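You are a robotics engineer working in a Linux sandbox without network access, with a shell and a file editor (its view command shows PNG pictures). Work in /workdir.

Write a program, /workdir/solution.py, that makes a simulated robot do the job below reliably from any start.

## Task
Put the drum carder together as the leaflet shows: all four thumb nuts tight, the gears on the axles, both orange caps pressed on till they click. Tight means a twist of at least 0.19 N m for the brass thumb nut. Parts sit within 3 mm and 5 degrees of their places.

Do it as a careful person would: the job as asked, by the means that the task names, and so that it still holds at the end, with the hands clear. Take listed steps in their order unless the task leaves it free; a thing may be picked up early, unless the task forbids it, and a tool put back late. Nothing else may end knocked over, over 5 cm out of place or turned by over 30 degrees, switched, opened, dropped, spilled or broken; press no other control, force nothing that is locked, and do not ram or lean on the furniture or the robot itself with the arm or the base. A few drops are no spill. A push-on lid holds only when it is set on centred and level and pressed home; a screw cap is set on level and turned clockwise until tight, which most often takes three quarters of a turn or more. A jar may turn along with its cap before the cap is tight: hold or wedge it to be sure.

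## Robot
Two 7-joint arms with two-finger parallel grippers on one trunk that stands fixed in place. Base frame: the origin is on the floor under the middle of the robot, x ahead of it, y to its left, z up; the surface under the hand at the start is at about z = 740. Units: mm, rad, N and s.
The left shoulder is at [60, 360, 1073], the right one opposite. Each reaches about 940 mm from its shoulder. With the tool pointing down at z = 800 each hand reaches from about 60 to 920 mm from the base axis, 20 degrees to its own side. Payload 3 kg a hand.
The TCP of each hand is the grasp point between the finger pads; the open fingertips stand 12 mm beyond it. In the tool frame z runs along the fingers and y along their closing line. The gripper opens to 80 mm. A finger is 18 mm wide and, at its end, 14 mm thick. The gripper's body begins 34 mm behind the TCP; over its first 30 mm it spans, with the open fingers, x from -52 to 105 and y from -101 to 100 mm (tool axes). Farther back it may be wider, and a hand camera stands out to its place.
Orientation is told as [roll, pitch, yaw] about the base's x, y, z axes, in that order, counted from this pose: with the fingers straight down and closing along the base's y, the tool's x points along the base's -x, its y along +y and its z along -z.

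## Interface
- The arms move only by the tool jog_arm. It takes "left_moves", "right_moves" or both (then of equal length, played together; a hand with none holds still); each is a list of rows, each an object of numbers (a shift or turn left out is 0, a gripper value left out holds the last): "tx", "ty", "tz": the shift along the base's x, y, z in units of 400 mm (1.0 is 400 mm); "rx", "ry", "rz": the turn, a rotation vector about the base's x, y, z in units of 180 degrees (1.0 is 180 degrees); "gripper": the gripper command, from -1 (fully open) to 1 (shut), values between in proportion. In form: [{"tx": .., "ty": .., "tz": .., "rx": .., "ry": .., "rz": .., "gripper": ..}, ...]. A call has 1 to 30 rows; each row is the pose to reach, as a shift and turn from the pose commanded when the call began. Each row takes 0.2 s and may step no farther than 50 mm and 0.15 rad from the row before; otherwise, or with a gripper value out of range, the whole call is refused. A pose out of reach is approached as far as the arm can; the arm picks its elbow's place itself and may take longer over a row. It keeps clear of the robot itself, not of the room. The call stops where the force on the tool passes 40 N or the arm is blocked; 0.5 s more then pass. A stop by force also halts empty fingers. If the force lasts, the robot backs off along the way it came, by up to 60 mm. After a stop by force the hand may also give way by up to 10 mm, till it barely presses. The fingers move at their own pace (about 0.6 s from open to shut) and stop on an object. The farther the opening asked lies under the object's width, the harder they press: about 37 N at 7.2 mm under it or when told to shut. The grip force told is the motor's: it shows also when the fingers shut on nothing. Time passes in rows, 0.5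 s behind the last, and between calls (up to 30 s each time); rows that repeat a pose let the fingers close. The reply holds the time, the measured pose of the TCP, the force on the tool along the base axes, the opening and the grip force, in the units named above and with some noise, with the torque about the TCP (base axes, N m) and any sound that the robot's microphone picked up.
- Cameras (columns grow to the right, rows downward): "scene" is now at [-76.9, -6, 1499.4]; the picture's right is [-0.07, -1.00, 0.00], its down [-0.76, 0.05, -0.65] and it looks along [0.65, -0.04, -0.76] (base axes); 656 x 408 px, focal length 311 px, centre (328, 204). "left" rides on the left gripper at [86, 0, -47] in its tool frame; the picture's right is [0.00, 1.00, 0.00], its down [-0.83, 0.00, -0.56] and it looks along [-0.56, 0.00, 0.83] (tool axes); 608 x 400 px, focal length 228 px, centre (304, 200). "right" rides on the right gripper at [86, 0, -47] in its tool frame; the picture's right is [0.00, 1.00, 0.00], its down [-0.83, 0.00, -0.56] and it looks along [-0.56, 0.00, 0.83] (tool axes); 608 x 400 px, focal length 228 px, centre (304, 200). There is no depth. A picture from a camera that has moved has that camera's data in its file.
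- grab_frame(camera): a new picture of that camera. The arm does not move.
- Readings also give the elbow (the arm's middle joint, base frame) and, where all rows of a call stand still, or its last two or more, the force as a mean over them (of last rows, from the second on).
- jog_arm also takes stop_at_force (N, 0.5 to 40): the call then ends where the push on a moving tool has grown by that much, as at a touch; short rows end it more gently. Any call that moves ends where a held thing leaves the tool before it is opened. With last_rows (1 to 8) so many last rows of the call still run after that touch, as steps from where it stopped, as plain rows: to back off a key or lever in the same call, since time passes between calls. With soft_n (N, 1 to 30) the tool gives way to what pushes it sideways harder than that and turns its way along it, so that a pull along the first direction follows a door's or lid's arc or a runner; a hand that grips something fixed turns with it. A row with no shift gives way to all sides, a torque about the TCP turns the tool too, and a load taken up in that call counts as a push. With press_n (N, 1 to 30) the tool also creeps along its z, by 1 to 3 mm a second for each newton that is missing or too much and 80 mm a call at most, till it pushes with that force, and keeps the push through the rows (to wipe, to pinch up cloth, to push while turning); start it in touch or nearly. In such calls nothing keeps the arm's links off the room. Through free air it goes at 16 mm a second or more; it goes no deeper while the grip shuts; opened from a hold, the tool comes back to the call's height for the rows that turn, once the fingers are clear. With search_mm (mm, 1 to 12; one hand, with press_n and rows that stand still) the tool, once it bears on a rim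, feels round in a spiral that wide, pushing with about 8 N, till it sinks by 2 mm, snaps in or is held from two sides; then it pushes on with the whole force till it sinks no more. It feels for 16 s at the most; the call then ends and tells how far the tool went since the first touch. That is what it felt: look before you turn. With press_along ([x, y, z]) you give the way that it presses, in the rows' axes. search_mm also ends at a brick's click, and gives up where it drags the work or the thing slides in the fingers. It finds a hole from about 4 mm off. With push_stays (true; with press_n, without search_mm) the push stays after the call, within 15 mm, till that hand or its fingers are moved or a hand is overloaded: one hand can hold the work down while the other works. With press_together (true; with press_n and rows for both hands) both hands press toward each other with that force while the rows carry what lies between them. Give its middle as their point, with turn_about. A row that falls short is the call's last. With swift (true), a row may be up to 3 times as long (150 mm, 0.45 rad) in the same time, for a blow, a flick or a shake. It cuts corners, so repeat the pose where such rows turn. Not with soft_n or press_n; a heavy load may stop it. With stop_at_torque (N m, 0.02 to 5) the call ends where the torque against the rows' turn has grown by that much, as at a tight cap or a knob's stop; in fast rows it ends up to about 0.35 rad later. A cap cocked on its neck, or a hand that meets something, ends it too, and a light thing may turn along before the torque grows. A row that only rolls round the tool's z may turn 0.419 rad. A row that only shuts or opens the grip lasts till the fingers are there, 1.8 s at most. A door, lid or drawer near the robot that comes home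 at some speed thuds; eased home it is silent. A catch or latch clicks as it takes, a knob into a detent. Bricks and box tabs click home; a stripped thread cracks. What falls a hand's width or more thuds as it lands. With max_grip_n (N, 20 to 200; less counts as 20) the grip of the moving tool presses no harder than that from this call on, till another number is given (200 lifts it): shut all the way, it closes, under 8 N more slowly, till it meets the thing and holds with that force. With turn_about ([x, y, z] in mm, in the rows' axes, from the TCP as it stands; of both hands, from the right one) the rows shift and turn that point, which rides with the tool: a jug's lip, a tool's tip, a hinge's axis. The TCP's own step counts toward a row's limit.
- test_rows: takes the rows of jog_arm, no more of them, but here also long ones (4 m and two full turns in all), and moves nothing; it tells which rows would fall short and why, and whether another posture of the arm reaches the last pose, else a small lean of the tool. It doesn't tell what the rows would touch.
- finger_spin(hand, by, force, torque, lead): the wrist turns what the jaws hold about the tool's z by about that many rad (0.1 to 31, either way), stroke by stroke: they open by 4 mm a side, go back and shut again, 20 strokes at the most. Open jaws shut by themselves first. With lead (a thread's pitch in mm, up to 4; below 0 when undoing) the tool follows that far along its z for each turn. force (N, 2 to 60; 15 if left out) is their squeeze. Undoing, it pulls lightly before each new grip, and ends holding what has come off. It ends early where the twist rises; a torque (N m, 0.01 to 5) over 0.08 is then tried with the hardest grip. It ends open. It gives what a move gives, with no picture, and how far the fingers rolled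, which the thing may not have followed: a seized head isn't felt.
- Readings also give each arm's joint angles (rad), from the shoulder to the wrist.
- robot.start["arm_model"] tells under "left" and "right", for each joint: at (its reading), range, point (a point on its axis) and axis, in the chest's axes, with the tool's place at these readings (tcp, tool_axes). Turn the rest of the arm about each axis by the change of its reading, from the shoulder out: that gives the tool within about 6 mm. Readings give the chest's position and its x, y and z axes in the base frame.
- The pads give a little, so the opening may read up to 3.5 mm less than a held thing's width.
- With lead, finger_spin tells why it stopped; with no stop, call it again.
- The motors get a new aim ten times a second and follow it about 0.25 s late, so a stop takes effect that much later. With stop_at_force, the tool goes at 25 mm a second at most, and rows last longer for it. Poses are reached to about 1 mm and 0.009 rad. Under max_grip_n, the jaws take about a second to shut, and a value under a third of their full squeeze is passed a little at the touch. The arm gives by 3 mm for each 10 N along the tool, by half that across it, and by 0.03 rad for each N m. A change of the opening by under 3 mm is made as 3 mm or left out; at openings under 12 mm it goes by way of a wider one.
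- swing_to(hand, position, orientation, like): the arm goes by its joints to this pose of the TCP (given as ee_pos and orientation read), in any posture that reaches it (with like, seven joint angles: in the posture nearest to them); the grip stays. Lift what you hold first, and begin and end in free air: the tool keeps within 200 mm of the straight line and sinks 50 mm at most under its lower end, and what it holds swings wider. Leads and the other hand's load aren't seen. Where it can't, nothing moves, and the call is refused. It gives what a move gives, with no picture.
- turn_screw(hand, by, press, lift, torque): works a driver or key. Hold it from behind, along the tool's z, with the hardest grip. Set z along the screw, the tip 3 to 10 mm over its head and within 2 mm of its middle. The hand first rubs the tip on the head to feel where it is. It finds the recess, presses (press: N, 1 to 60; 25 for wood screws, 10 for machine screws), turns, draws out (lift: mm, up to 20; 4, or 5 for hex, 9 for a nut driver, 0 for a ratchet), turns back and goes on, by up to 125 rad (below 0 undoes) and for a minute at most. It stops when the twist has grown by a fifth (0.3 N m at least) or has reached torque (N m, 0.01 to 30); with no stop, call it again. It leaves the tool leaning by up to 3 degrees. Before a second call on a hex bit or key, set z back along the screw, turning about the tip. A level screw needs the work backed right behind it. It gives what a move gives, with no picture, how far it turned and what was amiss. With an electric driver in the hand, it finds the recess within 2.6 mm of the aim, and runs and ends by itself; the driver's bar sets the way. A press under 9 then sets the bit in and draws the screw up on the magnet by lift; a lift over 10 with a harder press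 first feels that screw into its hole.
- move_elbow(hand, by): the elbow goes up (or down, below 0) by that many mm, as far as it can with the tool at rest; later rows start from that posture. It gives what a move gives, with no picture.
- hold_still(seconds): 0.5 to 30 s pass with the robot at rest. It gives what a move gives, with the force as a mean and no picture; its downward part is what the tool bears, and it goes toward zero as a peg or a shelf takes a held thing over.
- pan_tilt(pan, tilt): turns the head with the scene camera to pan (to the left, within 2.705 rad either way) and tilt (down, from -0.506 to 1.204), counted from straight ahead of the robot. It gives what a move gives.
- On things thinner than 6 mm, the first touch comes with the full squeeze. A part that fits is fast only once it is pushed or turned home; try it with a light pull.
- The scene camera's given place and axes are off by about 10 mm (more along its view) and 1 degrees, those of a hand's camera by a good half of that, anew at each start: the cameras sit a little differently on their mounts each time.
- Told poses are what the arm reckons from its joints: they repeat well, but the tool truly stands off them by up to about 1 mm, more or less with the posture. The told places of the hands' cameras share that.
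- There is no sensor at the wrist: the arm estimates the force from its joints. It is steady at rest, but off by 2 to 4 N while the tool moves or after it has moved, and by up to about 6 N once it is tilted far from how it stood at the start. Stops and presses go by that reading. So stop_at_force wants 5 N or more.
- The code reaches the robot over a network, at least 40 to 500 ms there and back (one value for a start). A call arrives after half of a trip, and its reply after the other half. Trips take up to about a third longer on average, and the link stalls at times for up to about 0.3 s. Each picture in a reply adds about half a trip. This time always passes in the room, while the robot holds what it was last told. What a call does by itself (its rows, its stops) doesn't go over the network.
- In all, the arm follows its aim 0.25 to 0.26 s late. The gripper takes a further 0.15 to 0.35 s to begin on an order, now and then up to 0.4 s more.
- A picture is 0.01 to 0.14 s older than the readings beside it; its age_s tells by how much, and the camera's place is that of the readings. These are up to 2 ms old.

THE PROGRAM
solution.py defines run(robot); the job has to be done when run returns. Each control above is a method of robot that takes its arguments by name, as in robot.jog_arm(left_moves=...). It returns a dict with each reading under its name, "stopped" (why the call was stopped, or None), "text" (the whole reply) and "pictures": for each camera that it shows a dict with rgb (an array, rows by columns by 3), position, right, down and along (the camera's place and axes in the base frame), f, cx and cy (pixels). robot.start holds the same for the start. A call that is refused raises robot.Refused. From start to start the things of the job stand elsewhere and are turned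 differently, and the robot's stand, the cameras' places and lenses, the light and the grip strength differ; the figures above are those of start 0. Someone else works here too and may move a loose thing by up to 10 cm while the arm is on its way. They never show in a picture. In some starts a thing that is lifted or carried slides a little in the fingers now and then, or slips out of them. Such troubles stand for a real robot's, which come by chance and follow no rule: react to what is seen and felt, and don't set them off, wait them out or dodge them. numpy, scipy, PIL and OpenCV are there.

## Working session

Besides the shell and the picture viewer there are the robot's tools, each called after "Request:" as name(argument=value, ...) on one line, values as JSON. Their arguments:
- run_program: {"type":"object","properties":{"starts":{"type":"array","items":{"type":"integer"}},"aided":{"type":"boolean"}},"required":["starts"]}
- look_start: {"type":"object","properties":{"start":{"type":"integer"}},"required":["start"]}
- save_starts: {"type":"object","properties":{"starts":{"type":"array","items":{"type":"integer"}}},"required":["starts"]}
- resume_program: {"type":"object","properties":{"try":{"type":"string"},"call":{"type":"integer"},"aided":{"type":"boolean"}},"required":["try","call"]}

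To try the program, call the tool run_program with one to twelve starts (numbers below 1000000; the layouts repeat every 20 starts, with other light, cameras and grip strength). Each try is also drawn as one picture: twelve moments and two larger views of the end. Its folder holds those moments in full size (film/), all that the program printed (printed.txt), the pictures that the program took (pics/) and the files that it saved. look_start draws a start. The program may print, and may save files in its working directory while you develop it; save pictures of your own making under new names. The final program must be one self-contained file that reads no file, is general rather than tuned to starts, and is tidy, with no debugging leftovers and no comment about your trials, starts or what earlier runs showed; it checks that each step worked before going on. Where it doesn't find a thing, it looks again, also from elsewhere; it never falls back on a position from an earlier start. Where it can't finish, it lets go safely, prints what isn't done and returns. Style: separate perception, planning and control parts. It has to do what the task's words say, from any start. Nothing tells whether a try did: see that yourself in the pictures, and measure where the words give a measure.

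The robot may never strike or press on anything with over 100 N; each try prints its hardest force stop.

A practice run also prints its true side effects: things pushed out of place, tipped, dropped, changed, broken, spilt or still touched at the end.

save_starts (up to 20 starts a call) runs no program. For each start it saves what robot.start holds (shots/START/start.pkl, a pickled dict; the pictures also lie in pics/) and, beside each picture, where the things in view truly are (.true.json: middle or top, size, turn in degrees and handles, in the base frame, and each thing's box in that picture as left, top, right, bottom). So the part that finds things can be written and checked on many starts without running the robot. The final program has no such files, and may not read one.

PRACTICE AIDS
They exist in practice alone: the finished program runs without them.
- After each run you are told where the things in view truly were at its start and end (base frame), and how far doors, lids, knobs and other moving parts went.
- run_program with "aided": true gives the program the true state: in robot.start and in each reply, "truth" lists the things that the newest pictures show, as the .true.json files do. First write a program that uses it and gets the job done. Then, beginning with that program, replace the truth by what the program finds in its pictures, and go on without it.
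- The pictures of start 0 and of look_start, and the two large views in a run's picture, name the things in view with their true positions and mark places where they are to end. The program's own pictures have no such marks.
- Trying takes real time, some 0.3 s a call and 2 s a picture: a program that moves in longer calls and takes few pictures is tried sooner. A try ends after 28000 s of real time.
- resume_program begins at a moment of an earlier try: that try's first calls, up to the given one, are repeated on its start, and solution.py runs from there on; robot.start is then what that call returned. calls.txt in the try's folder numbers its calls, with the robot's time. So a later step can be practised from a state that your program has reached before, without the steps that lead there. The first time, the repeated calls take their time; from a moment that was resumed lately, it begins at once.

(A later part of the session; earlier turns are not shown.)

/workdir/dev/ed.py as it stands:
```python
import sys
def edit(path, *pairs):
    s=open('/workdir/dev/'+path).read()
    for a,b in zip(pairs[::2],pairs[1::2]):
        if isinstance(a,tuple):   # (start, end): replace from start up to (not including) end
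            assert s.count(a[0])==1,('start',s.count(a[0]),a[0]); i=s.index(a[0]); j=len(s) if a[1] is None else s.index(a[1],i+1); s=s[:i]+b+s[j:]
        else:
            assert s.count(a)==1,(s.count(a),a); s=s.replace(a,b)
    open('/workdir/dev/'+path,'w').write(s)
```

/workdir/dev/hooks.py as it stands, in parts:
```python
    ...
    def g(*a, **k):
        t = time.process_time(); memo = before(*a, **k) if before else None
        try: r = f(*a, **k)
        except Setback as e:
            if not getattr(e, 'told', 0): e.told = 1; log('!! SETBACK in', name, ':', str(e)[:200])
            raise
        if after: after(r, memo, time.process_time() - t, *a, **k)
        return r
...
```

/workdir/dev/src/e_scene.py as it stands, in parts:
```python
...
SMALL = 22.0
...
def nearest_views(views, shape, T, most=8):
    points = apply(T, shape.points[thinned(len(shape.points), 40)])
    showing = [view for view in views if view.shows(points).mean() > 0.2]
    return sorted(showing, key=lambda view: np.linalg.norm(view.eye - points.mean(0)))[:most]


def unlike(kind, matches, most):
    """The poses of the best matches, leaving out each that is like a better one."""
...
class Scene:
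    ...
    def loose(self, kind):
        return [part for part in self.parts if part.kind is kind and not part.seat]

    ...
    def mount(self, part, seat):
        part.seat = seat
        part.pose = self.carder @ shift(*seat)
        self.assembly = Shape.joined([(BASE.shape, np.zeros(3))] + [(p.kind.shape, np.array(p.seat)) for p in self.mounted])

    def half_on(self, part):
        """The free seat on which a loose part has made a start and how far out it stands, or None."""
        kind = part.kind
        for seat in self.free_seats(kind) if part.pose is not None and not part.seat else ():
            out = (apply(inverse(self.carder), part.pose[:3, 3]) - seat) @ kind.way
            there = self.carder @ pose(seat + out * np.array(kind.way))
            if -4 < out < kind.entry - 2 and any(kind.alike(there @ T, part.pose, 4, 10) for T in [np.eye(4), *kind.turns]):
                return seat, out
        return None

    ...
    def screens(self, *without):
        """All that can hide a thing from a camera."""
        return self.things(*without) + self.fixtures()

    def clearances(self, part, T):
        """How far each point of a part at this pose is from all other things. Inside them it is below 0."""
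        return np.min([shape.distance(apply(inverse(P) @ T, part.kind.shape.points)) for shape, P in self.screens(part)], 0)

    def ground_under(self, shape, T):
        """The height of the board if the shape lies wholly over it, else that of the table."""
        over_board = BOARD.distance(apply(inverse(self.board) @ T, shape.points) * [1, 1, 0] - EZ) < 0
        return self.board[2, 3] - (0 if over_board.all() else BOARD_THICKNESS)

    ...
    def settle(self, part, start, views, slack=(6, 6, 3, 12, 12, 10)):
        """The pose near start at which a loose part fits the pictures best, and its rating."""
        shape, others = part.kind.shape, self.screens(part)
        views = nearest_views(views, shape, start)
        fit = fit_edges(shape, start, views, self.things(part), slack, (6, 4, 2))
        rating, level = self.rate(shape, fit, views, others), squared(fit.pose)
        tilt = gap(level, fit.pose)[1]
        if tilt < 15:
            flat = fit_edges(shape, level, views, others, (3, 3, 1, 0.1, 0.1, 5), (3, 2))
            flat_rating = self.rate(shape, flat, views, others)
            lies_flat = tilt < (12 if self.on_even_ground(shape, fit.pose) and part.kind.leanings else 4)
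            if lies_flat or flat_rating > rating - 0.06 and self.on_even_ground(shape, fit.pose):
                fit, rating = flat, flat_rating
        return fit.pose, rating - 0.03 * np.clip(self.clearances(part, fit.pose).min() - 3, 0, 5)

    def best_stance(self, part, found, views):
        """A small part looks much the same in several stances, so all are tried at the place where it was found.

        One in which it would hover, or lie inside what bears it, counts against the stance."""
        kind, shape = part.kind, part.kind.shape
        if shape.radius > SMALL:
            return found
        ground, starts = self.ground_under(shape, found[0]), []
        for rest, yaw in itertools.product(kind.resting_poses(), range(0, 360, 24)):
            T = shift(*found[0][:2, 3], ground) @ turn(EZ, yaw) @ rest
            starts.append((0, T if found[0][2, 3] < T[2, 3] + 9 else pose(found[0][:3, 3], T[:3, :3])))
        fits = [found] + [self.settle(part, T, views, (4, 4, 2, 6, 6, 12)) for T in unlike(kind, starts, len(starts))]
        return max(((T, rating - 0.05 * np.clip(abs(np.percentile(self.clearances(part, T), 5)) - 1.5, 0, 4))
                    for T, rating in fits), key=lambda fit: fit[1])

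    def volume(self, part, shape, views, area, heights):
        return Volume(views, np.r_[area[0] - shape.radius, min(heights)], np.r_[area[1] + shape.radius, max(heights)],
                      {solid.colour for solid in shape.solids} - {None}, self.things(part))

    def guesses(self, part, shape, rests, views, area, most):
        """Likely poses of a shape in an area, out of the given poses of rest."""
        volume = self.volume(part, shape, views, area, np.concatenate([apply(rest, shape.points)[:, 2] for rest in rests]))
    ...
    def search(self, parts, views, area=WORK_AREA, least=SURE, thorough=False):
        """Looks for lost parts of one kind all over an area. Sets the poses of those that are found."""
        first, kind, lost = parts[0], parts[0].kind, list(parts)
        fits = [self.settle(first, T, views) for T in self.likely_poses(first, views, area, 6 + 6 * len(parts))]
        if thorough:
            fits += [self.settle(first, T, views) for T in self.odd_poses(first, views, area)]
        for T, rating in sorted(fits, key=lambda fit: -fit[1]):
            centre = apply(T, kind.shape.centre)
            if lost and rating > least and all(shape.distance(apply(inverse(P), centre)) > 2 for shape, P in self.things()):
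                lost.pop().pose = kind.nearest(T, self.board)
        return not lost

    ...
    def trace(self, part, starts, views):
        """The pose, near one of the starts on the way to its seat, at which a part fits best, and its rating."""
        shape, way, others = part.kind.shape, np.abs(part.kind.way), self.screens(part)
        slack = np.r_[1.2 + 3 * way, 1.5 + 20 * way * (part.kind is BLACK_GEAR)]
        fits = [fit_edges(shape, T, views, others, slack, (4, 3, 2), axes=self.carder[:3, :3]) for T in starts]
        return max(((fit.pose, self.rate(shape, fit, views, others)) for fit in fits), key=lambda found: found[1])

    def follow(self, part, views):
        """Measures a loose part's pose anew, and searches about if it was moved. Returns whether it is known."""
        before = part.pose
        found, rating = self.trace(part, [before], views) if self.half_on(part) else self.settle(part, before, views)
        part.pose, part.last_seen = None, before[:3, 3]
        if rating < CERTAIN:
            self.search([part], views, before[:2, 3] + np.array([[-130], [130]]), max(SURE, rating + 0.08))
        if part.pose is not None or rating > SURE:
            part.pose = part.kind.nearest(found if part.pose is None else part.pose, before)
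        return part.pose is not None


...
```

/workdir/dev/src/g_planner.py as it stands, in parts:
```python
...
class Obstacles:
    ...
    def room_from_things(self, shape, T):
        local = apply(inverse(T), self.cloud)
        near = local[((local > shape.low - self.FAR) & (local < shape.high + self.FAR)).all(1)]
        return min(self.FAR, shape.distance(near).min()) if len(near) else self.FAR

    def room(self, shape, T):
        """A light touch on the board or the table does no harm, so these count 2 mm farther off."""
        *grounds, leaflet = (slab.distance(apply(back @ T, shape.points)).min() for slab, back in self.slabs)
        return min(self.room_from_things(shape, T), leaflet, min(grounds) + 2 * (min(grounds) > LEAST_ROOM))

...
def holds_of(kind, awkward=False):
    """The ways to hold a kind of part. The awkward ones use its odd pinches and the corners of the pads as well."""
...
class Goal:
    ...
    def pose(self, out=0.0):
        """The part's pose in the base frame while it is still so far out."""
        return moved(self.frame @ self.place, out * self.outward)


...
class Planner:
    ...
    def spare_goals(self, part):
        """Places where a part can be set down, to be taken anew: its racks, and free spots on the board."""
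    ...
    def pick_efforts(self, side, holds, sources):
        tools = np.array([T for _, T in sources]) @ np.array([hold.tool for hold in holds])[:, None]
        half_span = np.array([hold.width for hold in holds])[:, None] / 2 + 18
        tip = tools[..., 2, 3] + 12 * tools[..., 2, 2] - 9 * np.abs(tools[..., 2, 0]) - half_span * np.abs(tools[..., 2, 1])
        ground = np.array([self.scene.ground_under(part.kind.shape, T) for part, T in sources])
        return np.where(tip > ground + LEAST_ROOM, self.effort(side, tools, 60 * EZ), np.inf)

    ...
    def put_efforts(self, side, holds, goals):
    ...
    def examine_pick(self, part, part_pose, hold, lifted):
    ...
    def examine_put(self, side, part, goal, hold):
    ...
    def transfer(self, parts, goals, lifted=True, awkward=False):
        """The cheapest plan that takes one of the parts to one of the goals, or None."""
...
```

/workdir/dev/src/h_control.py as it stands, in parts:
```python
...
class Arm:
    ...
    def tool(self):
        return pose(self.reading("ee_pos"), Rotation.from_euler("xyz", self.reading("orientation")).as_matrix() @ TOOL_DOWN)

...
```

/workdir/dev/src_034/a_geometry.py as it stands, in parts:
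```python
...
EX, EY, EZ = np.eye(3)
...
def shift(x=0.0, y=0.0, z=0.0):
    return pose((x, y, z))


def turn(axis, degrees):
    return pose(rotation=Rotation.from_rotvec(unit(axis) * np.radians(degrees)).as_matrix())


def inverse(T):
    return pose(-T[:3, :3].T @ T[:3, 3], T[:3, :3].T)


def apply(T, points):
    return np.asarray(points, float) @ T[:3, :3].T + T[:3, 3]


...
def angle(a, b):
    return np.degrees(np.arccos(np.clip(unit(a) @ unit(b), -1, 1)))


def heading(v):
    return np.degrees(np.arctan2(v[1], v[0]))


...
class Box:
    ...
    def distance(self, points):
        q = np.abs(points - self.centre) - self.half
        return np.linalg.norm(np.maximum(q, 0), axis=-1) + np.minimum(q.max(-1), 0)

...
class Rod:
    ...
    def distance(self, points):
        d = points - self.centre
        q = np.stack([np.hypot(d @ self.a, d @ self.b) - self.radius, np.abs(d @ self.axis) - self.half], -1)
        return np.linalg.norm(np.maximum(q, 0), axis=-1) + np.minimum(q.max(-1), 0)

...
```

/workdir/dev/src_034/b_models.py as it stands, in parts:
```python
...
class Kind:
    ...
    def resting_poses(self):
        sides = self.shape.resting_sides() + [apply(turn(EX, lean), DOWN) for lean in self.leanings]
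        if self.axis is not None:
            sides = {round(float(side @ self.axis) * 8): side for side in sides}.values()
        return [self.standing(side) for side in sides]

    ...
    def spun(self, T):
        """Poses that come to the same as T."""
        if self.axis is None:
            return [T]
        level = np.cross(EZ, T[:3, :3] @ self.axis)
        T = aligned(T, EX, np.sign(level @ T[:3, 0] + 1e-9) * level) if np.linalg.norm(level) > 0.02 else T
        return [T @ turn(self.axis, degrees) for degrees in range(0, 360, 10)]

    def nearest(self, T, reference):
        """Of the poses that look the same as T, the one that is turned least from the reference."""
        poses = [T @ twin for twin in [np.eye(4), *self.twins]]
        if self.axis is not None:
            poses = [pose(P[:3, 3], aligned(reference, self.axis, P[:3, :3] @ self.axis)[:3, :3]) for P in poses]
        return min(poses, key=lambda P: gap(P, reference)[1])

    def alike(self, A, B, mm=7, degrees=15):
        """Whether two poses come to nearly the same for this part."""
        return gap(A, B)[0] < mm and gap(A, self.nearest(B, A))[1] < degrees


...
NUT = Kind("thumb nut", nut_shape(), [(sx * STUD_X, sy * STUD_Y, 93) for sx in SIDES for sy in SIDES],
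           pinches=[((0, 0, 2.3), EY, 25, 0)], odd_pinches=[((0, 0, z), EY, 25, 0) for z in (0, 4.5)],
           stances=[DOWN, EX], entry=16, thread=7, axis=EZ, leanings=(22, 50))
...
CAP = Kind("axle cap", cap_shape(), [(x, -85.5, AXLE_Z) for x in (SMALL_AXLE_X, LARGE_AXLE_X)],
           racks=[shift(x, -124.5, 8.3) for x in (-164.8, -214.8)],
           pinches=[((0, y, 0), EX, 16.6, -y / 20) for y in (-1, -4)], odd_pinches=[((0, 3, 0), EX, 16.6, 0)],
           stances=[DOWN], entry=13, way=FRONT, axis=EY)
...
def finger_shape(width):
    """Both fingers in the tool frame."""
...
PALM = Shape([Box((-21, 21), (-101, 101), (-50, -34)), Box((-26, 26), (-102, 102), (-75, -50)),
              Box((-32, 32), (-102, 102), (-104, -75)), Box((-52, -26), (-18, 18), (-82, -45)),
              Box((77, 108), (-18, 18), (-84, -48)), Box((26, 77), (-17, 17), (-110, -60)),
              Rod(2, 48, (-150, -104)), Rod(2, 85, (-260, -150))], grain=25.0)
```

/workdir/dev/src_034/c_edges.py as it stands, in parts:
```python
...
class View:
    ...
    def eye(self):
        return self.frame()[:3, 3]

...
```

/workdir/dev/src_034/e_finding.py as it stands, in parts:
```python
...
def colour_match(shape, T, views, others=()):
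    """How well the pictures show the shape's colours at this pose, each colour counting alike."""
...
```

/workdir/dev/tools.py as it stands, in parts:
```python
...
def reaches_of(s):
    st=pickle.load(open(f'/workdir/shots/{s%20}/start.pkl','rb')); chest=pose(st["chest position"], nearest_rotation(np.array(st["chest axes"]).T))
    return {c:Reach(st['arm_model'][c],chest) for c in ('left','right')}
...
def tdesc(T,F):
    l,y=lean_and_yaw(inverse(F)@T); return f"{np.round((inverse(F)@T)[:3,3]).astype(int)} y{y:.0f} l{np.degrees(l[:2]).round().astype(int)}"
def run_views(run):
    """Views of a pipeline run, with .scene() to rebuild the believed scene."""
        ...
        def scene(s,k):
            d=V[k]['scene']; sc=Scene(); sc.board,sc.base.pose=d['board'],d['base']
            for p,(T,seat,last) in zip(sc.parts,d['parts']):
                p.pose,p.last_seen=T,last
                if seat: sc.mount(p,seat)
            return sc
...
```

View /workdir/pics/a.png

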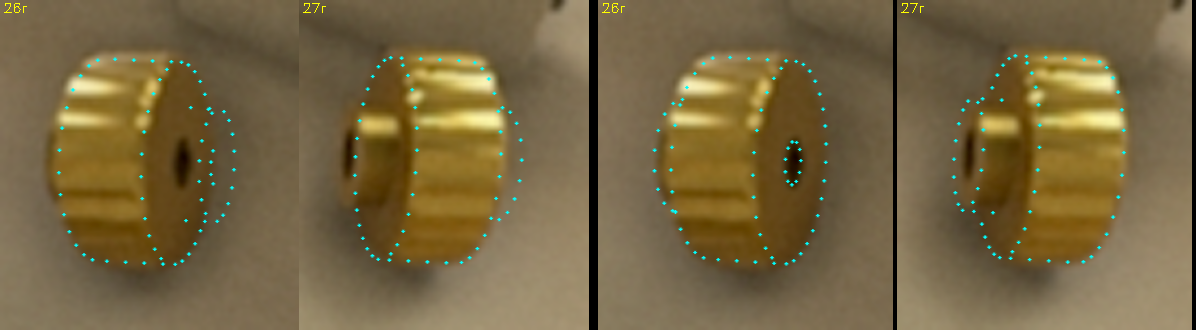

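```bash
cd /workdir; cat > /tmp/p7.py <<'E'
import sys; sys.path.insert(0,'/workdir/dev')
from ed import edit
edit('src/e_scene.py',
('    def best_stance(','    def volume('),
'''    def best_stance(self, part, found, views):
        """A small part looks much the same in several stances, so all are tried at the place where it was found.

        It counts against a stance if the part would hover in it, or lie inside what bears it."""
        kind, shape, (T, _) = part.kind, part.kind.shape, found
        if shape.radius > SMALL:
            return found
        views, ground, starts = nearest_views(views, shape, T), self.ground_under(shape, T), []
        for rest, yaw in itertools.product(kind.resting_poses(), range(0, 360, 24)):
            start = shift(*T[:2, 3], ground) @ turn(EZ, yaw) @ rest
            starts.append((0, start if T[2, 3] < start[2, 3] + 9 else pose(T[:3, 3], start[:3, :3])))

        def merit(fit):
            unborne = abs(np.percentile(self.clearances(part, fit[0]), 5))
            return fit[1] + 0.5 * colour_match(shape, fit[0], views, self.screens(part)) - 0.05 * np.clip(unborne - 1.5, 0, 4)

        best = max([found] + [self.settle(part, T, views, (4, 4, 2, 6, 6, 12)) for T in unlike(kind, starts, len(starts))], key=merit)
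        end_for_end = pose(shape.solids[0].centre) @ turn(EX, 180) @ pose(-shape.solids[0].centre)
        return max([best, self.settle(part, best[0] @ end_for_end, views, (4, 4, 2, 6, 6, 12))], key=merit)

''')
E
python /tmp/p7.py; cat > /tmp/t1.py <<'E'
exec(open('/workdir/dev/tools.py').read())
import time
def test(run,ks,c,tag,kind=NUT,R=np.eye(3),sk=None):
    V=run_views(run); sc=V.scene(sk or ks[-1]); vs=[V[k] for k in ks]
    c=apply(sc.board,np.array(c,float))
    part=min([p for p in sc.parts if p.kind is kind and not p.seat],key=lambda p:0 if p.pose is None else np.linalg.norm(p.pose[:3,3]-c))
    part.pose=None
    t=time.process_time(); f=sc.settle(part,pose(c,sc.board[:3,:3]@R),vs); b=sc.best_stance(part,f,vs)
    F=pose(kind.shape.solids[0].centre)@turn(EX,180)@pose(-kind.shape.solids[0].centre); o=sc.settle(part,b[0]@F,vs,(4,4,2,6,6,12))
    d=lambda b:'r%.2f c%.2f u%.1f z%.1f tilt %.0f head %.0f'%(b[1],colour_match(kind.shape,b[0],vs,sc.screens(part)),np.percentile(sc.clearances(part,b[0]),5),b[0][2,3]-sc.board[2,3],angle(b[0][:3,:3]@kind.axis,EZ),heading(b[0][:3,:3]@kind.axis))
    print(run[-3:],tag,ks[0],len(ks),'| best',d(b),'| other',d(o),'cpu %.1f'%(time.process_time()-t),flush=True)
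test('034_start301',[26,27],(60,-146,9),'rim')
for k in (241,231): test('034_start301',list(range(k,k+5)),(60,-146,9),'rim')
test('034_start311',[176,177],(-85,-111,4),'flip')
test('034_start311',[172,173,174,175],(-85,-111,4),'flip')
for ks in ([209,210],[221,222,223],[205,206,207,208]): test('034_start315',ks,(-63,-170,4),'flip')
test('034_start315',[165,166,167],(-45,-274,7),'up'); test('034_start315',[181,182],(-116,-305,0),'up'); test('034_start311',[152,153],(-70,-249,7),'up'); test('034_start301',[16,17],(21,-151,7),'up')
test('034_start301',list(range(16)),(66,-141,7),'up',sk=17)
for run in ('034_start308','034_start312','034_start314','034_start311'):
    test(run,list(range(16)),(-164.8,-124.5,8.3),'cap',CAP,sk=17)
    V=run_views(run)
    for p in V.scene(17).loose(NUT):
        if p.pose is not None:
            L=inverse(V.scene(17).board)@p.pose; test(run,list(range(16)),L[:3,3],'tilt%.0f'%angle(L[:3,2],EZ),NUT,L[:3,:3],sk=17)
E
OMP_NUM_THREADS=1 python /tmp/t1.py;  grep -h -A3 "PLAN axle cap" runs/034_start308/log.txt | cut -c1-150
```

```text
301 rim 26 2 | best r0.76 c0.61 u0.7 z11.5 tilt 91 head 98 | other r0.72 c0.63 u0.4 z11.2 tilt 89 head -81 cpu 2.7
301 rim 241 5 | best r0.86 c0.55 u1.3 z12.1 tilt 88 head 98 | other r0.82 c0.57 u1.2 z12.2 tilt 89 head -80 cpu 3.9
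301 rim 231 5 | best r0.86 c0.58 u0.7 z11.7 tilt 88 head 99 | other r0.80 c0.58 u0.8 z11.8 tilt 91 head -80 cpu 4.4
311 flip 176 2 | best r0.87 c0.56 u0.4 z7.3 tilt 180 head 38 | other r0.86 c0.60 u-2.8 z2.7 tilt 0 head -28 cpu 2.4
311 flip 172 4 | best r0.89 c0.56 u1.1 z8.0 tilt 180 head -176 | other r0.91 c0.58 u-3.1 z3.0 tilt 0 head 9 cpu 4.0
315 flip 209 2 | best r0.76 c0.74 u0.0 z7.0 tilt 180 head 24 | other r0.63 c0.76 u-2.5 z2.4 tilt 0 head 152 cpu 2.5
315 flip 221 3 | best r0.81 c0.71 u0.6 z7.6 tilt 180 head -177 | other r0.76 c0.73 u-2.9 z2.9 tilt 0 head 6 cpu 3.1
315 flip 205 4 | best r0.90 c0.76 u-2.8 z1.8 tilt 0 head 159 | other r0.85 c0.74 u0.0 z7.0 tilt 180 head -36 cpu 4.7
315 up 165 3 | best r0.87 c0.77 u-0.9 z6.0 tilt 0 head 6 | other r0.66 c0.80 u3.8 z10.9 tilt 180 head -126 cpu 3.8
315 up 181 2 | best r0.83 c0.72 u0.3 z0.2 tilt 0 head 140 | other r0.62 c0.75 u4.4 z4.3 tilt 180 head 161 cpu 2.9
311 up 152 2 | best r0.92 c0.77 u0.1 z6.9 tilt 0 head 31 | other r0.56 c0.81 u4.8 z11.6 tilt 180 head 179 cpu 2.3
301 up 16 2 | best r0.86 c0.81 u-0.9 z6.1 tilt 0 head -102 | other r0.56 c0.83 u3.8 z10.8 tilt 180 head 69 cpu 2.5
301 up 0 16 | best r0.87 c0.76 u-1.9 z5.1 tilt 0 head -150 | other r0.68 c0.77 u2.6 z9.6 tilt 180 head 42 cpu 7.3
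308 cap 0 16 | best r0.89 c0.76 u-0.2 z7.8 tilt 91 head -18 | other r0.89 c0.76 u-0.2 z7.6 tilt 89 head 163 cpu 3.3
308 tilt35 0 16 | best r0.92 c0.67 u1.4 z2.7 tilt 36 head 163 | other r0.78 c0.66 u3.1 z6.2 tilt 145 head -17 cpu 6.7
308 tilt0 0 16 | best r0.96 c0.78 u-0.3 z6.8 tilt 0 head -174 | other r0.72 c0.79 u3.9 z10.9 tilt 180 head -178 cpu 8.5
308 tilt0 0 16 | best r0.96 c0.80 u-0.2 z6.8 tilt 0 head -24 | other r0.71 c0.80 u4.0 z11.1 tilt 180 head -134 cpu 9.1
308 tilt0 0 16 | best r0.96 c0.82 u-0.1 z7.1 tilt 0 head -21 | other r0.71 c0.83 u4.8 z11.9 tilt 180 head -147 cpu 7.0
312 cap 0 16 | best r0.84 c0.78 u1.9 z10.1 tilt 90 head 162 | other r0.82 c0.78 u2.4 z10.3 tilt 90 head -18 cpu 3.5
312 tilt0 0 16 | best r0.85 c0.74 u0.9 z7.9 tilt 0 head -43 | other r0.62 c0.75 u5.0 z12.0 tilt 180 head 116 cpu 9.0
312 tilt0 0 16 | best r0.86 c0.66 u1.3 z8.4 tilt 5 head 164 | other r0.59 c0.66 u6.2 z13.1 tilt 180 head -17 cpu 6.8
312 tilt0 0 16 | best r0.89 c0.74 u1.4 z8.4 tilt 0 head -160 | other r0.62 c0.74 u4.7 z11.7 tilt 180 head 72 cpu 8.0
312 tilt0 0 16 | best r0.93 c0.67 u1.2 z8.1 tilt 0 head -92 | other r0.63 c0.68 u6.0 z12.9 tilt 180 head 103 cpu 7.3
314 cap 0 16 | best r0.90 c0.79 u0.2 z8.1 tilt 87 head -18 | other r0.89 c0.79 u0.3 z8.1 tilt 93 head 163 cpu 3.5
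314 tilt0 0 16 | best r0.92 c0.79 u-0.5 z6.5 tilt 0 head -34 | other r0.69 c0.79 u3.8 z10.8 tilt 180 head 85 cpu 9.5
314 tilt0 0 16 | best r0.92 c0.80 u-0.6 z6.4 tilt 0 head -132 | other r0.69 c0.81 u3.7 z10.7 tilt 180 head 168 cpu 10.9
314 tilt0 0 16 | best r0.92 c0.78 u-1.4 z5.6 tilt 0 head -157 | other r0.69 c0.79 u3.2 z10.2 tilt 180 head 124 cpu 7.6
314 tilt0 0 16 | best r0.93 c0.80 u-0.6 z6.3 tilt 0 head -170 | other r0.69 c0.81 u3.5 z10.5 tilt 180 head -73 cpu 9.6
311 cap 0 16 | best r0.93 c0.80 u1.1 z9.0 tilt 86 head -20 | other r0.92 c0.79 u1.2 z8.9 tilt 93 head 160 cpu 3.0
311 tilt0 0 16 | best r0.94 c0.69 u0.2 z7.2 tilt 0 head 59 | other r0.69 c0.69 u4.5 z11.5 tilt 180 head -81 cpu 9.0
311 tilt0 0 16 | best r0.96 c0.61 u-0.2 z-0.4 tilt 0 head -48 | other r0.70 c0.61 u4.5 z4.2 tilt 180 head 29 cpu 8.0
311 tilt0 0 16 | best r0.96 c0.60 u-0.2 z-0.4 tilt 0 head 92 | other r0.73 c0.60 u4.5 z4.2 tilt 180 head -54 cpu 7.9
311 tilt0 0 16 | best r0.96 c0.78 u-0.2 z6.7 tilt 0 head 112 | other r0.71 c0.80 u4.1 z11.0 tilt 180 head 49 cpu 8.3
 1890.1 #961  PLAN axle cap left pick [-165 -131   16] y91 l[15  0] o33 | put [-55 -92  64] y94 l[ 16 -29] short 0.0 bs 0 seat 
 1895.3 #963      swing_to None right [359.8, -395.2, 1120.2] [-0.11, -0.84, -0.0, 2.67, -0.0, 1.31, -0.11] [-0.12, -0.83, 0.0, 2.67, 0.0, 1.31, -0.12
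 1897.8 #964      swing_to None left [541.9, 114.5, 990.1] [0.43, -0.01, 0.05, 2.4, -0.08, 0.5, 0.24] [0.47, -0.01, 0.0, 2.4, -0.09, 0.5, 0.24]
 1901.2 #968     follow [ 0.4  0.1  0.8 -2.7 -8.6 -1.3] r0.85 v 244
--
 1901.2 #968  PLAN axle cap left pick [-216 -131   16] y90 l[10  0] o33 | put [-56 -91  63] y94 l[ 11 -40] short 0.0 bs -12 seat 
 1905.8 #972     follow [ 0.   0.1  1.  -2.7 -8.2  1.2] r0.87 v 246
 1905.8 #972  !! SETBACK in take : the axle cap is not where it was
 1905.8 #972  == axle cap
 1905.8 #972  PLAN axle cap left pick [-166 -132   16] y89 l[24  0] o33 | put [-55 -92  64] y94 l[ 16 -29] short 0.0 bs 0 seat 
 1910.7 #976     follow [-0.  -0.2  0.1  0.1  0.2 -0.4] r0.87 v 248
 1912.5 #978     follow [ 0.  -0.   0.   0.1  0.5  0.2] r0.88 v 249
 1917.2 #980     grip 16.2 err [-0.3 -0.1  0.1  0.2  0.2  0.2]
--
 1981.8 #1023 PLAN axle cap left pick [-215 -132   16] y91 l[24  0] o33 | put [ 23 -92  63] y85 l[16 39] short 0.0 bs 0 seat 
 1987.1 #1027    follow [ 0.3 -0.   0.2  0.2  0.  -1.4] r0.87 v 260
 1988.8 #1029    follow [ 0.  -0.  -0.   0.2  0.3 -0.5] r0.88 v 261
 1993.5 #1031    grip 16.2 err [-0.1  0.4 -0.1  0.3  0.3  0.2]
--
 2041.1 #1070 PLAN axle cap left pick [-175 -243   16] y-88 l[-23  -1] o33 | put [ 23 -92  63] y85 l[16 39] short 0.0 bs 0 seat 
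 2046.3 #1074    follow [-0.   0.2 -0.1 -0.2  0.2 -1.4] r0.86 v 271
 2048.1 #1076    follow [ 0.   0.1  0.1  0.  -0.1  0.5] r0.87 v 272
 2052.9 #1078    grip 16.2 err [0.1 0.2 0.2 0.  0.2 0.2]
```

```bash
cd /workdir; nproc; cat > /tmp/p7.py <<'E'
import sys; sys.path.insert(0,'/workdir/dev')
from ed import edit
edit('src/e_scene.py',
('    def clearances(self, part, T):','    def ground_under'),
'''    def hovering(self, part, T):
        """How far a part at this pose is from all that could bear it. Below 0 it lies inside something."""
        return min(shape.distance(apply(inverse(P) @ T, part.kind.shape.points)).min() for shape, P in self.screens(part))

''',
'self.clearances(part, fit.pose).min()','self.hovering(part, fit.pose)',
('        def merit(fit):','    def volume('),
'''        def merit(fit):
            return fit[1] + 0.03 * kind.alike(fit[0], T) - 0.06 * np.clip(abs(self.hovering(part, fit[0])) - 1.5, 0, 4)

        best = max([found] + [self.settle(part, P, views, (4, 4, 2, 6, 6, 12)) for P in unlike(kind, starts, len(starts))], key=merit)
        end_for_end = pose(shape.solids[0].centre) @ turn(EX, 180) @ pose(-shape.solids[0].centre)
        return max([best, self.settle(part, best[0] @ end_for_end, views, (4, 4, 2, 6, 6, 12))], key=merit)

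''',
'                lost.pop().pose = kind.nearest(T, self.board)\n',
'''                part = lost.pop()
                part.pose = kind.nearest(self.best_stance(part, (T, rating), views)[0], self.board)
''',
'''        found, rating = self.trace(part, [before], views) if self.half_on(part) else self.settle(part, before, views)
''',
'''        found, rating = (self.trace(part, [before], views) if self.half_on(part)
                         else self.best_stance(part, self.settle(part, before, views), views))
''',
'if -4 < out < kind.entry - 2 and','if (-2.3 if kind.thread else -4) < out < kind.entry - 2 and')
E
python /tmp/p7.py; sed -i -e "s/np.percentile(sc.clearances(part,b\[0\]),5)/sc.hovering(part,b[0])/" -e '/^for run in/,$d' /tmp/t1.py; cat >> /tmp/t1.py <<'E'
def cap(run,ks):
    V=run_views(run); sc=V.scene(ks[-1]); vs=[V[k] for k in ks]
    p=min([p for p in sc.loose(CAP) if p.pose is not None],key=lambda p:np.linalg.norm(p.pose[:3,3]-vs[-1].tool[:3,3])); L=inverse(sc.board)@p.pose
    test(run,ks,L[:3,3],'cap',CAP,L[:3,:3]); test(run,ks,L[:3,3],'cap rev',CAP,L[:3,:3]@turn(EZ,180)[:3,:3])
for ks in ([247,248],[247,248,249],[259,260,261],[270,271,272]): cap('034_start308',ks)
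test('034_start315',[238,239,240],apply(inverse(run_views('034_start315').scene(240).board)@run_views('034_start315').scene(240).carder,np.array([76,34,100.])),'stud')
test('034_start311',[183,184,185],apply(inverse(run_views('034_start311').scene(185).board)@run_views('034_start311').scene(185).carder,np.array([76,34,89.])),'stud')
test('034_start311',[159,160,161],apply(inverse(run_views('034_start311').scene(161).board)@run_views('034_start311').scene(161).carder,np.array([76,-34,99.])),'stud ok')
E
OMP_NUM_THREADS=1 python /tmp/t1.py; grep -n -E "axle cap|SLID|HEARD" runs/034_start308/log.txt | tail -22 | cut -c1-150
```

```text
2
301 rim 26 2 | best r0.76 c0.61 u-0.8 z11.5 tilt 91 head 98 | other r0.72 c0.63 u-1.1 z11.2 tilt 89 head -81 cpu 2.9
301 rim 241 5 | best r0.86 c0.55 u-0.2 z12.1 tilt 88 head 98 | other r0.82 c0.57 u-0.3 z12.2 tilt 89 head -80 cpu 3.6
301 rim 231 5 | best r0.86 c0.58 u-0.9 z11.7 tilt 88 head 99 | other r0.80 c0.58 u-0.6 z11.8 tilt 91 head -80 cpu 3.3
311 flip 176 2 | best r0.87 c0.56 u0.4 z7.3 tilt 180 head 38 | other r0.86 c0.60 u-2.8 z2.7 tilt 0 head -28 cpu 1.9
311 flip 172 4 | best r0.89 c0.56 u1.1 z8.0 tilt 180 head -176 | other r0.91 c0.58 u-3.1 z3.0 tilt 0 head 9 cpu 3.1
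315 flip 209 2 | best r0.76 c0.74 u0.0 z7.0 tilt 180 head 24 | other r0.63 c0.76 u-2.5 z2.4 tilt 0 head 152 cpu 1.9
315 flip 221 3 | best r0.81 c0.71 u0.6 z7.6 tilt 180 head -177 | other r0.76 c0.73 u-2.9 z2.9 tilt 0 head 6 cpu 3.0
315 flip 205 4 | best r0.90 c0.76 u-2.8 z1.8 tilt 0 head 154 | other r0.85 c0.73 u0.0 z7.0 tilt 180 head -40 cpu 3.1
315 up 165 3 | best r0.87 c0.77 u-1.0 z6.0 tilt 0 head 6 | other r0.66 c0.80 u3.8 z10.9 tilt 180 head -126 cpu 3.4
315 up 181 2 | best r0.83 c0.72 u0.2 z0.2 tilt 0 head 140 | other r0.62 c0.75 u4.4 z4.3 tilt 180 head 161 cpu 2.1
311 up 152 2 | best r0.92 c0.77 u0.1 z6.9 tilt 0 head 31 | other r0.56 c0.81 u4.8 z11.6 tilt 180 head 179 cpu 2.6
301 up 16 2 | best r0.86 c0.81 u-0.9 z6.1 tilt 0 head -102 | other r0.56 c0.83 u3.8 z10.8 tilt 180 head 69 cpu 3.2
301 up 0 16 | best r0.87 c0.76 u-1.9 z5.1 tilt 0 head -150 | other r0.68 c0.77 u2.6 z9.6 tilt 180 head 42 cpu 9.8
308 cap 247 2 | best r0.88 c0.64 u-0.6 z8.7 tilt 81 head -19 | other r0.72 c0.65 u-0.1 z8.6 tilt 97 head 159 cpu 1.5
308 cap rev 247 2 | best r0.88 c0.64 u-0.6 z8.7 tilt 81 head -19 | other r0.72 c0.65 u-0.2 z8.6 tilt 97 head 159 cpu 1.5
308 cap 247 3 | best r0.88 c0.61 u-0.5 z8.7 tilt 82 head -20 | other r0.73 c0.62 u-0.1 z8.7 tilt 96 head 159 cpu 1.9
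308 cap rev 247 3 | best r0.88 c0.61 u-0.5 z8.7 tilt 82 head -20 | other r0.73 c0.62 u-0.1 z8.7 tilt 96 head 158 cpu 1.5
308 cap 259 3 | best r0.88 c0.63 u-0.2 z8.9 tilt 82 head -19 | other r0.75 c0.64 u0.1 z8.9 tilt 97 head 160 cpu 1.9
308 cap rev 259 3 | best r0.88 c0.63 u-0.2 z8.9 tilt 82 head -20 | other r0.75 c0.64 u0.1 z8.9 tilt 97 head 161 cpu 1.2
308 cap 270 3 | best r0.88 c0.61 u0.8 z9.0 tilt 90 head 163 | other r0.79 c0.61 u1.2 z9.1 tilt 90 head -18 cpu 1.3
308 cap rev 270 3 | best r0.88 c0.61 u0.8 z9.0 tilt 90 head 163 | other r0.79 c0.61 u1.2 z9.1 tilt 90 head -18 cpu 1.3
315 stud 238 3 | best r0.83 c0.74 u-0.2 z113.4 tilt 180 head -25 | other r0.84 c0.74 u-3.8 z109.0 tilt 0 head -175 cpu 2.6
311 stud 183 3 | best r0.87 c0.62 u-0.8 z113.6 tilt 180 head 178 | other r0.89 c0.64 u-4.1 z108.6 tilt 0 head 19 cpu 2.5
311 stud ok 159 3 | best r0.88 c0.69 u-0.2 z119.5 tilt 0 head 20 | other r0.61 c0.72 u-0.1 z124.2 tilt 180 head -153 cpu 2.7
190:  719.4 #439     SLID [ 0.4  0.6 -4.4] v 137 139
245: 1011.6 #576     SLID [ 0.3 -0.5  0.2] v 163 168
399: 1890.1 #961  == axle cap
400: 1890.1 #961  PLAN axle cap left pick [-165 -131   16] y91 l[15  0] o33 | put [-55 -92  64] y94 l[ 16 -29] short 0.0 bs 0 seat 
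404: 1901.2 #968  !! SETBACK in take : the axle cap is not where it was
405: 1901.2 #968  == axle cap
406: 1901.2 #968  PLAN axle cap left pick [-216 -131   16] y90 l[10  0] o33 | put [-56 -91  63] y94 l[ 11 -40] short 0.0 bs -12 seat 
408: 1905.8 #972  !! SETBACK in take : the axle cap is not where it was
409: 1905.8 #972  == axle cap
410: 1905.8 #972  PLAN axle cap left pick [-166 -132   16] y89 l[24  0] o33 | put [-55 -92  64] y94 l[ 16 -29] short 0.0 bs 0 seat 
432: 1965.0 #1010    HEARD heard: snap
439: 1981.8 #1023 MOUNTED axle cap (-51.0, -85.5, 56.5)
440: 1981.8 #1023 == axle cap
441: 1981.8 #1023 PLAN axle cap left pick [-215 -132   16] y91 l[24  0] o33 | put [ 23 -92  63] y85 l[16 39] short 0.0 bs 0 seat 
471: 2026.1 #1056    SLID [-0.2  1.   1.6] v 262 265
475: 2041.1 #1070 == axle cap
476: 2041.1 #1070 PLAN axle cap left pick [-175 -243   16] y-88 l[-23  -1] o33 | put [ 23 -92  63] y85 l[16 39] short 0.0 bs 0 seat 
483: 2066.8 #1088    SLID [-0.3 -0.2 -0.1] v 273 276
497: 2094.9 #1107    HEARD heard: snap
504: 2111.4 #1120 MOUNTED axle cap (18.0, -85.5, 56.5)
```

```bash
cd /workdir; cat > /tmp/p7.py <<'E'
import sys; sys.path.insert(0,'/workdir/dev')
from ed import edit
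edit('src/e_scene.py',
'''            return fit[1] + 0.03 * kind.alike(fit[0], T) - 0.06 * np.clip(abs(self.hovering(part, fit[0])) - 1.5, 0, 4)
''','''            unborne = min(self.hovering(part, fit[0]), apply(fit[0], shape.points)[:, 2].min() - ground)
            return fit[1] + 0.03 * kind.alike(fit[0], T) - 0.06 * np.clip(abs(unborne) - 1.5, 0, 4)
''')
E
python /tmp/p7.py; cat > /tmp/t2.py <<'E'
exec(open('/workdir/dev/tools.py').read())
import time
V=run_views('034_start315'); sc=V.scene(204); pl=Planner(sc,reaches_of(15))
for p in sc.loose(NUT): print(p.pose is not None and tdesc(p.pose,sc.board), sc.half_on(p))
p=[p for p in sc.loose(NUT) if not sc.half_on(p)][0]
goals=pl.spare_goals(p); print(len(goals), collections.Counter((round(g.cost),round(angle(g.place[:3,2],EZ))) for g in goals))
for aw in (False,True):
    holds=holds_of(NUT,aw); src=[(p,T) for T in NUT.spun(p.pose)]
    for side in ('left','right'):
        e=pl.pick_efforts(side,holds,src); fair=np.flatnonzero(np.isfinite(e.min(1)))
        u=pl.put_efforts(side,[holds[k] for k in fair],goals)
        both=np.isfinite(u.min(1))
        print(aw,side,len(holds),len(fair),both.sum(),[ (round(angle(holds[k].tool[:3,2],EZ)),np.round(holds[k].tool[:3,3],1).tolist()) for k in fair[both]][:12])
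        print('   leans',sorted({round(angle(holds[k].tool[:3,2],EZ)) for k in fair}))
E
OMP_NUM_THREADS=1 python /tmp/t2.py
```

```text
[ -63 -170    7] y-26 l[0 0] None
[ 98 -35 112] y142 l[-170   60] ((76.0, -34.0, 93), np.float64(1.1368683772161603e-13))
576 Counter({(10, 90): 234, (11, 90): 198, (1, 0): 90, (2, 0): 54})
False left 432 2 0 []
   leans [0]
False right 432 2 0 []
   leans [0]
True left 864 40 16 [(60, [4.6, 0.0, -9.0]), (60, [4.6, 0.0, -9.0]), (50, [3.0, 0.0, -9.7]), (50, [3.0, 0.0, -9.7]), (40, [1.3, 0.0, -10.0]), (40, [1.3, 0.0, -10.0]), (30, [-0.5, 0.0, -10.1]), (30, [-0.5, 0.0, -10.1]), (30, [0.5, 0.0, -10.1]), (30, [0.5, 0.0, -10.1]), (40, [-1.3, 0.0, -10.0]), (40, [-1.3, 0.0, -10.0])]
   leans [0, 10, 20, 30, 40, 50, 60]
True right 864 40 16 [(60, [4.6, 0.0, -9.0]), (60, [4.6, 0.0, -9.0]), (50, [3.0, 0.0, -9.7]), (50, [3.0, 0.0, -9.7]), (40, [1.3, 0.0, -10.0]), (40, [1.3, 0.0, -10.0]), (30, [-0.5, 0.0, -10.1]), (30, [-0.5, 0.0, -10.1]), (30, [0.5, 0.0, -10.1]), (30, [0.5, 0.0, -10.1]), (40, [-1.3, 0.0, -10.0]), (40, [-1.3, 0.0, -10.0])]
   leans [0, 10, 20, 30, 40, 50, 60]
```

```bash
cd /workdir; sed -i '/^for aw in/,$d' /tmp/t2.py; cat >> /tmp/t2.py <<'E'
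sc.mount([q for q in sc.loose(NUT) if q is not p][0],(76.0,-34.0,93))
pl.obstacles = functools.lru_cache(None)(functools.partial(Obstacles, sc))
holds=holds_of(NUT,True); src=[(p,T) for T in NUT.spun(p.pose)]
for side in ('left','right'):
    e=pl.pick_efforts(side,holds,src); fair=np.flatnonzero(np.isfinite(e.min(1)))
    u=pl.put_efforts(side,[holds[k] for k in fair],goals)
    for k,row in zip(fair,u):
        if not np.isfinite(row.min()): continue
        h=holds[k]; js=np.flatnonzero(np.isfinite(e[k])); gs=np.argsort(row)[:min(30,np.isfinite(row).sum())]
        pk=[pl.examine_pick(*src[j],h,True)[0] for j in js]; pt=[pl.examine_put(side,p,goals[g],h)[0] for g in gs]
        j=js[0]; tool=src[j][1]@h.tool; o=pl.obstacles()
        print(side,round(angle(h.tool[:3,2],EZ)),h.tool[:3,3].round(1),'picks',len(js),np.isfinite(pk).sum(),'puts',np.isfinite(row).sum(),np.isfinite(pt).sum(),'fing %.1f palm %.1f'%(o.room(finger_shape(41),tool),o.room(PALM,tool)))
t=time.process_time(); r=pl.transfer([p],goals,awkward=True); print(r, time.process_time()-t)
E
OMP_NUM_THREADS=1 python /tmp/t2.py
```

```text
[ -63 -170    7] y-26 l[0 0] None
[ 98 -35 112] y142 l[-170   60] ((76.0, -34.0, 93), np.float64(1.1368683772161603e-13))
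576 Counter({(10, 90): 234, (11, 90): 198, (1, 0): 90, (2, 0): 54})
left 60 [ 4.6  0.  -9. ] picks 29 0 puts 93 23 fing 4.0 palm -0.4
left 60 [ 4.6  0.  -9. ] picks 18 0 puts 125 28 fing 4.0 palm -46.6
left 50 [ 3.   0.  -9.7] picks 31 2 puts 87 0 fing 3.9 palm 7.7
left 50 [ 3.   0.  -9.7] picks 19 0 puts 122 0 fing 3.9 palm -28.2
left 40 [  1.3   0.  -10. ] picks 31 7 puts 57 0 fing 3.9 palm -1.1
left 40 [  1.3   0.  -10. ] picks 19 0 puts 81 0 fing 3.9 palm -14.0
left 30 [ -0.5   0.  -10.1] picks 32 8 puts 31 0 fing 4.0 palm -7.9
left 30 [ -0.5   0.  -10.1] picks 19 1 puts 41 0 fing 4.0 palm -8.9
left 30 [  0.5   0.  -10.1] picks 32 8 puts 31 0 fing 4.0 palm 3.9
left 30 [  0.5   0.  -10.1] picks 19 1 puts 41 0 fing 4.0 palm 6.6
left 40 [ -1.3   0.  -10. ] picks 31 7 puts 57 0 fing 3.9 palm -8.6
left 40 [ -1.3   0.  -10. ] picks 19 0 puts 81 0 fing 3.8 palm -8.7
left 50 [-3.   0.  -9.7] picks 31 2 puts 87 0 fing 3.9 palm -21.8
left 50 [-3.   0.  -9.7] picks 19 0 puts 122 0 fing 3.8 palm -28.3
left 60 [-4.6  0.  -9. ] picks 29 0 puts 93 23 fing 4.0 palm -24.1
left 60 [-4.6  0.  -9. ] picks 18 0 puts 125 28 fing 4.0 palm -46.6
right 60 [ 4.6  0.  -9. ] picks 20 0 puts 75 14 fing 4.0 palm -37.4
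right 60 [ 4.6  0.  -9. ] picks 10 0 puts 76 20 fing 4.0 palm -46.7
right 50 [ 3.   0.  -9.7] picks 25 2 puts 65 0 fing 3.8 palm -16.7
right 50 [ 3.   0.  -9.7] picks 12 0 puts 69 0 fing 3.8 palm -28.3
right 40 [  1.3   0.  -10. ] picks 32 9 puts 36 0 fing 3.9 palm -1.1
right 40 [  1.3   0.  -10. ] picks 19 0 puts 48 0 fing 3.9 palm -14.0
right 30 [ -0.5   0.  -10.1] picks 34 10 puts 10 0 fing 4.0 palm -7.9
right 30 [ -0.5   0.  -10.1] picks 25 1 puts 22 0 fing 4.0 palm -8.9
right 30 [  0.5   0.  -10.1] picks 34 10 puts 10 0 fing 4.0 palm 11.0
right 30 [  0.5   0.  -10.1] picks 25 1 puts 22 0 fing 4.0 palm 6.3
right 40 [ -1.3   0.  -10. ] picks 32 9 puts 36 0 fing 3.8 palm -6.7
right 40 [ -1.3   0.  -10. ] picks 19 0 puts 48 0 fing 3.9 palm -14.4
right 50 [-3.   0.  -9.7] picks 25 2 puts 65 0 fing 3.8 palm -14.4
right 50 [-3.   0.  -9.7] picks 12 0 puts 69 0 fing 3.8 palm -28.3
right 60 [-4.6  0.  -9. ] picks 20 0 puts 75 14 fing 4.0 palm -14.2
right 60 [-4.6  0.  -9. ] picks 10 0 puts 76 20 fing 4.0 palm -46.7
None 12.636002844
```

```bash
cd /workdir; sed -i '/^for side in/,$d' /tmp/t2.py; cat >> /tmp/t2.py <<'E'
side='left'
k=[k for k,h in enumerate(holds) if np.allclose(h.tool[:3,3],[1.3,0,-10],atol=.1)][0]; h=holds[k]
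row=pl.put_efforts(side,[h],goals)[0]; o=pl.obstacles(p,foreseen=True)
for g in np.argsort(row)[:40:2]:
    G=goals[g]; tool=G.pose()@h.tool
    print(tdesc(tool,sc.board),'%.1f'%row[g],'fing %.1f palm %.1f things %.1f'%(o.room(finger_shape(33),tool),o.room(PALM,tool),o.room_from_things(PALM,tool)),pl.examine_put(side,p,G,h)[0])
print([tdesc(q.pose,sc.board) for q in sc.parts if not q.seat], tdesc(sc.carder,sc.board))
E
OMP_NUM_THREADS=1 python /tmp/t2.py
```

```text
[ -63 -170    7] y-26 l[0 0] None
[ 98 -35 112] y142 l[-170   60] ((76.0, -34.0, 93), np.float64(1.1368683772161603e-13))
576 Counter({(10, 90): 234, (11, 90): 198, (1, 0): 90, (2, 0): 54})
[-105 -240   14] y-85 l[-50   7] 12.4 fing -3.5 palm -36.2 things -36.2 inf
[-252 -243   14] y-40 l[-41 -30] 12.4 fing -3.5 palm -33.5 things -3.3 inf
[-245 -240   14] y-85 l[-50   7] 12.4 fing -3.5 palm -33.5 things 1.4 inf
[-182 -243   14] y-40 l[-41 -30] 12.4 fing -3.5 palm -33.5 things 0.5 inf
[-112 -243   14] y-50 l[-30 -41] 12.4 fing -3.5 palm -33.5 things -9.4 inf
[-252 -243   14] y-50 l[-30 -41] 12.5 fing -3.5 palm -33.5 things 23.8 inf
[-255 -160   14] y-5 l[  7 -50] 12.5 fing -3.5 palm -33.5 things 30.0 inf
[-252 -167   14] y50 l[ 30 -41] 12.5 fing -3.5 palm -33.5 things 30.0 inf
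[ -98 -243   14] y-130 l[-30  41] 12.6 fing -3.5 palm -33.5 things -20.4 inf
[-175 -240   14] y-95 l[-50  -7] 12.8 fing -3.5 palm -33.5 things -8.6 inf
[ -80 -250   14] y-5 l[  7 -50] 12.9 fing -3.5 palm -33.5 things 9.4 inf
[-245 -240   14] y-95 l[-50  -7] 13.0 fing -3.5 palm -33.5 things 2.5 inf
[ -95 -250   14] y-175 l[ 7 50] 13.1 fing -3.5 palm -33.5 things -10.6 inf
[-252 -167   14] y40 l[ 41 -30] 13.4 fing -3.5 palm -33.5 things 30.0 inf
[-237 -243   14] y-121 l[-21  52] 14.0 fing -7.3 palm -33.3 things -10.6 inf
[-244 -240   14] y-76 l[-52  22] 14.1 fing -7.3 palm -33.3 things -12.5 inf
[ -95 -251   14] y-166 l[22 52] 14.1 fing -7.3 palm -33.3 things 16.4 inf
[-174 -240   14] y-76 l[-52  22] 14.1 fing -7.3 palm -33.3 things -24.1 inf
[-112 -242   14] y-31 l[-52 -21] 14.1 fing -7.3 palm -33.3 things -8.2 inf
[-255 -249   14] y14 l[-22 -52] 14.1 fing -7.3 palm -33.3 things 30.0 inf
['[ -63 -170    7] y-26 l[0 0]', '[ 172 -198   51] y144 l[-172   53]', '[  72 -198   54] y-134 l[-166  -69]', '[-165 -125    9] y-32 l[ -54 -172]', '[-215 -125    9] y-33 l[ -56 -171]'] [22  1 19] y142 l[-170   60]
```

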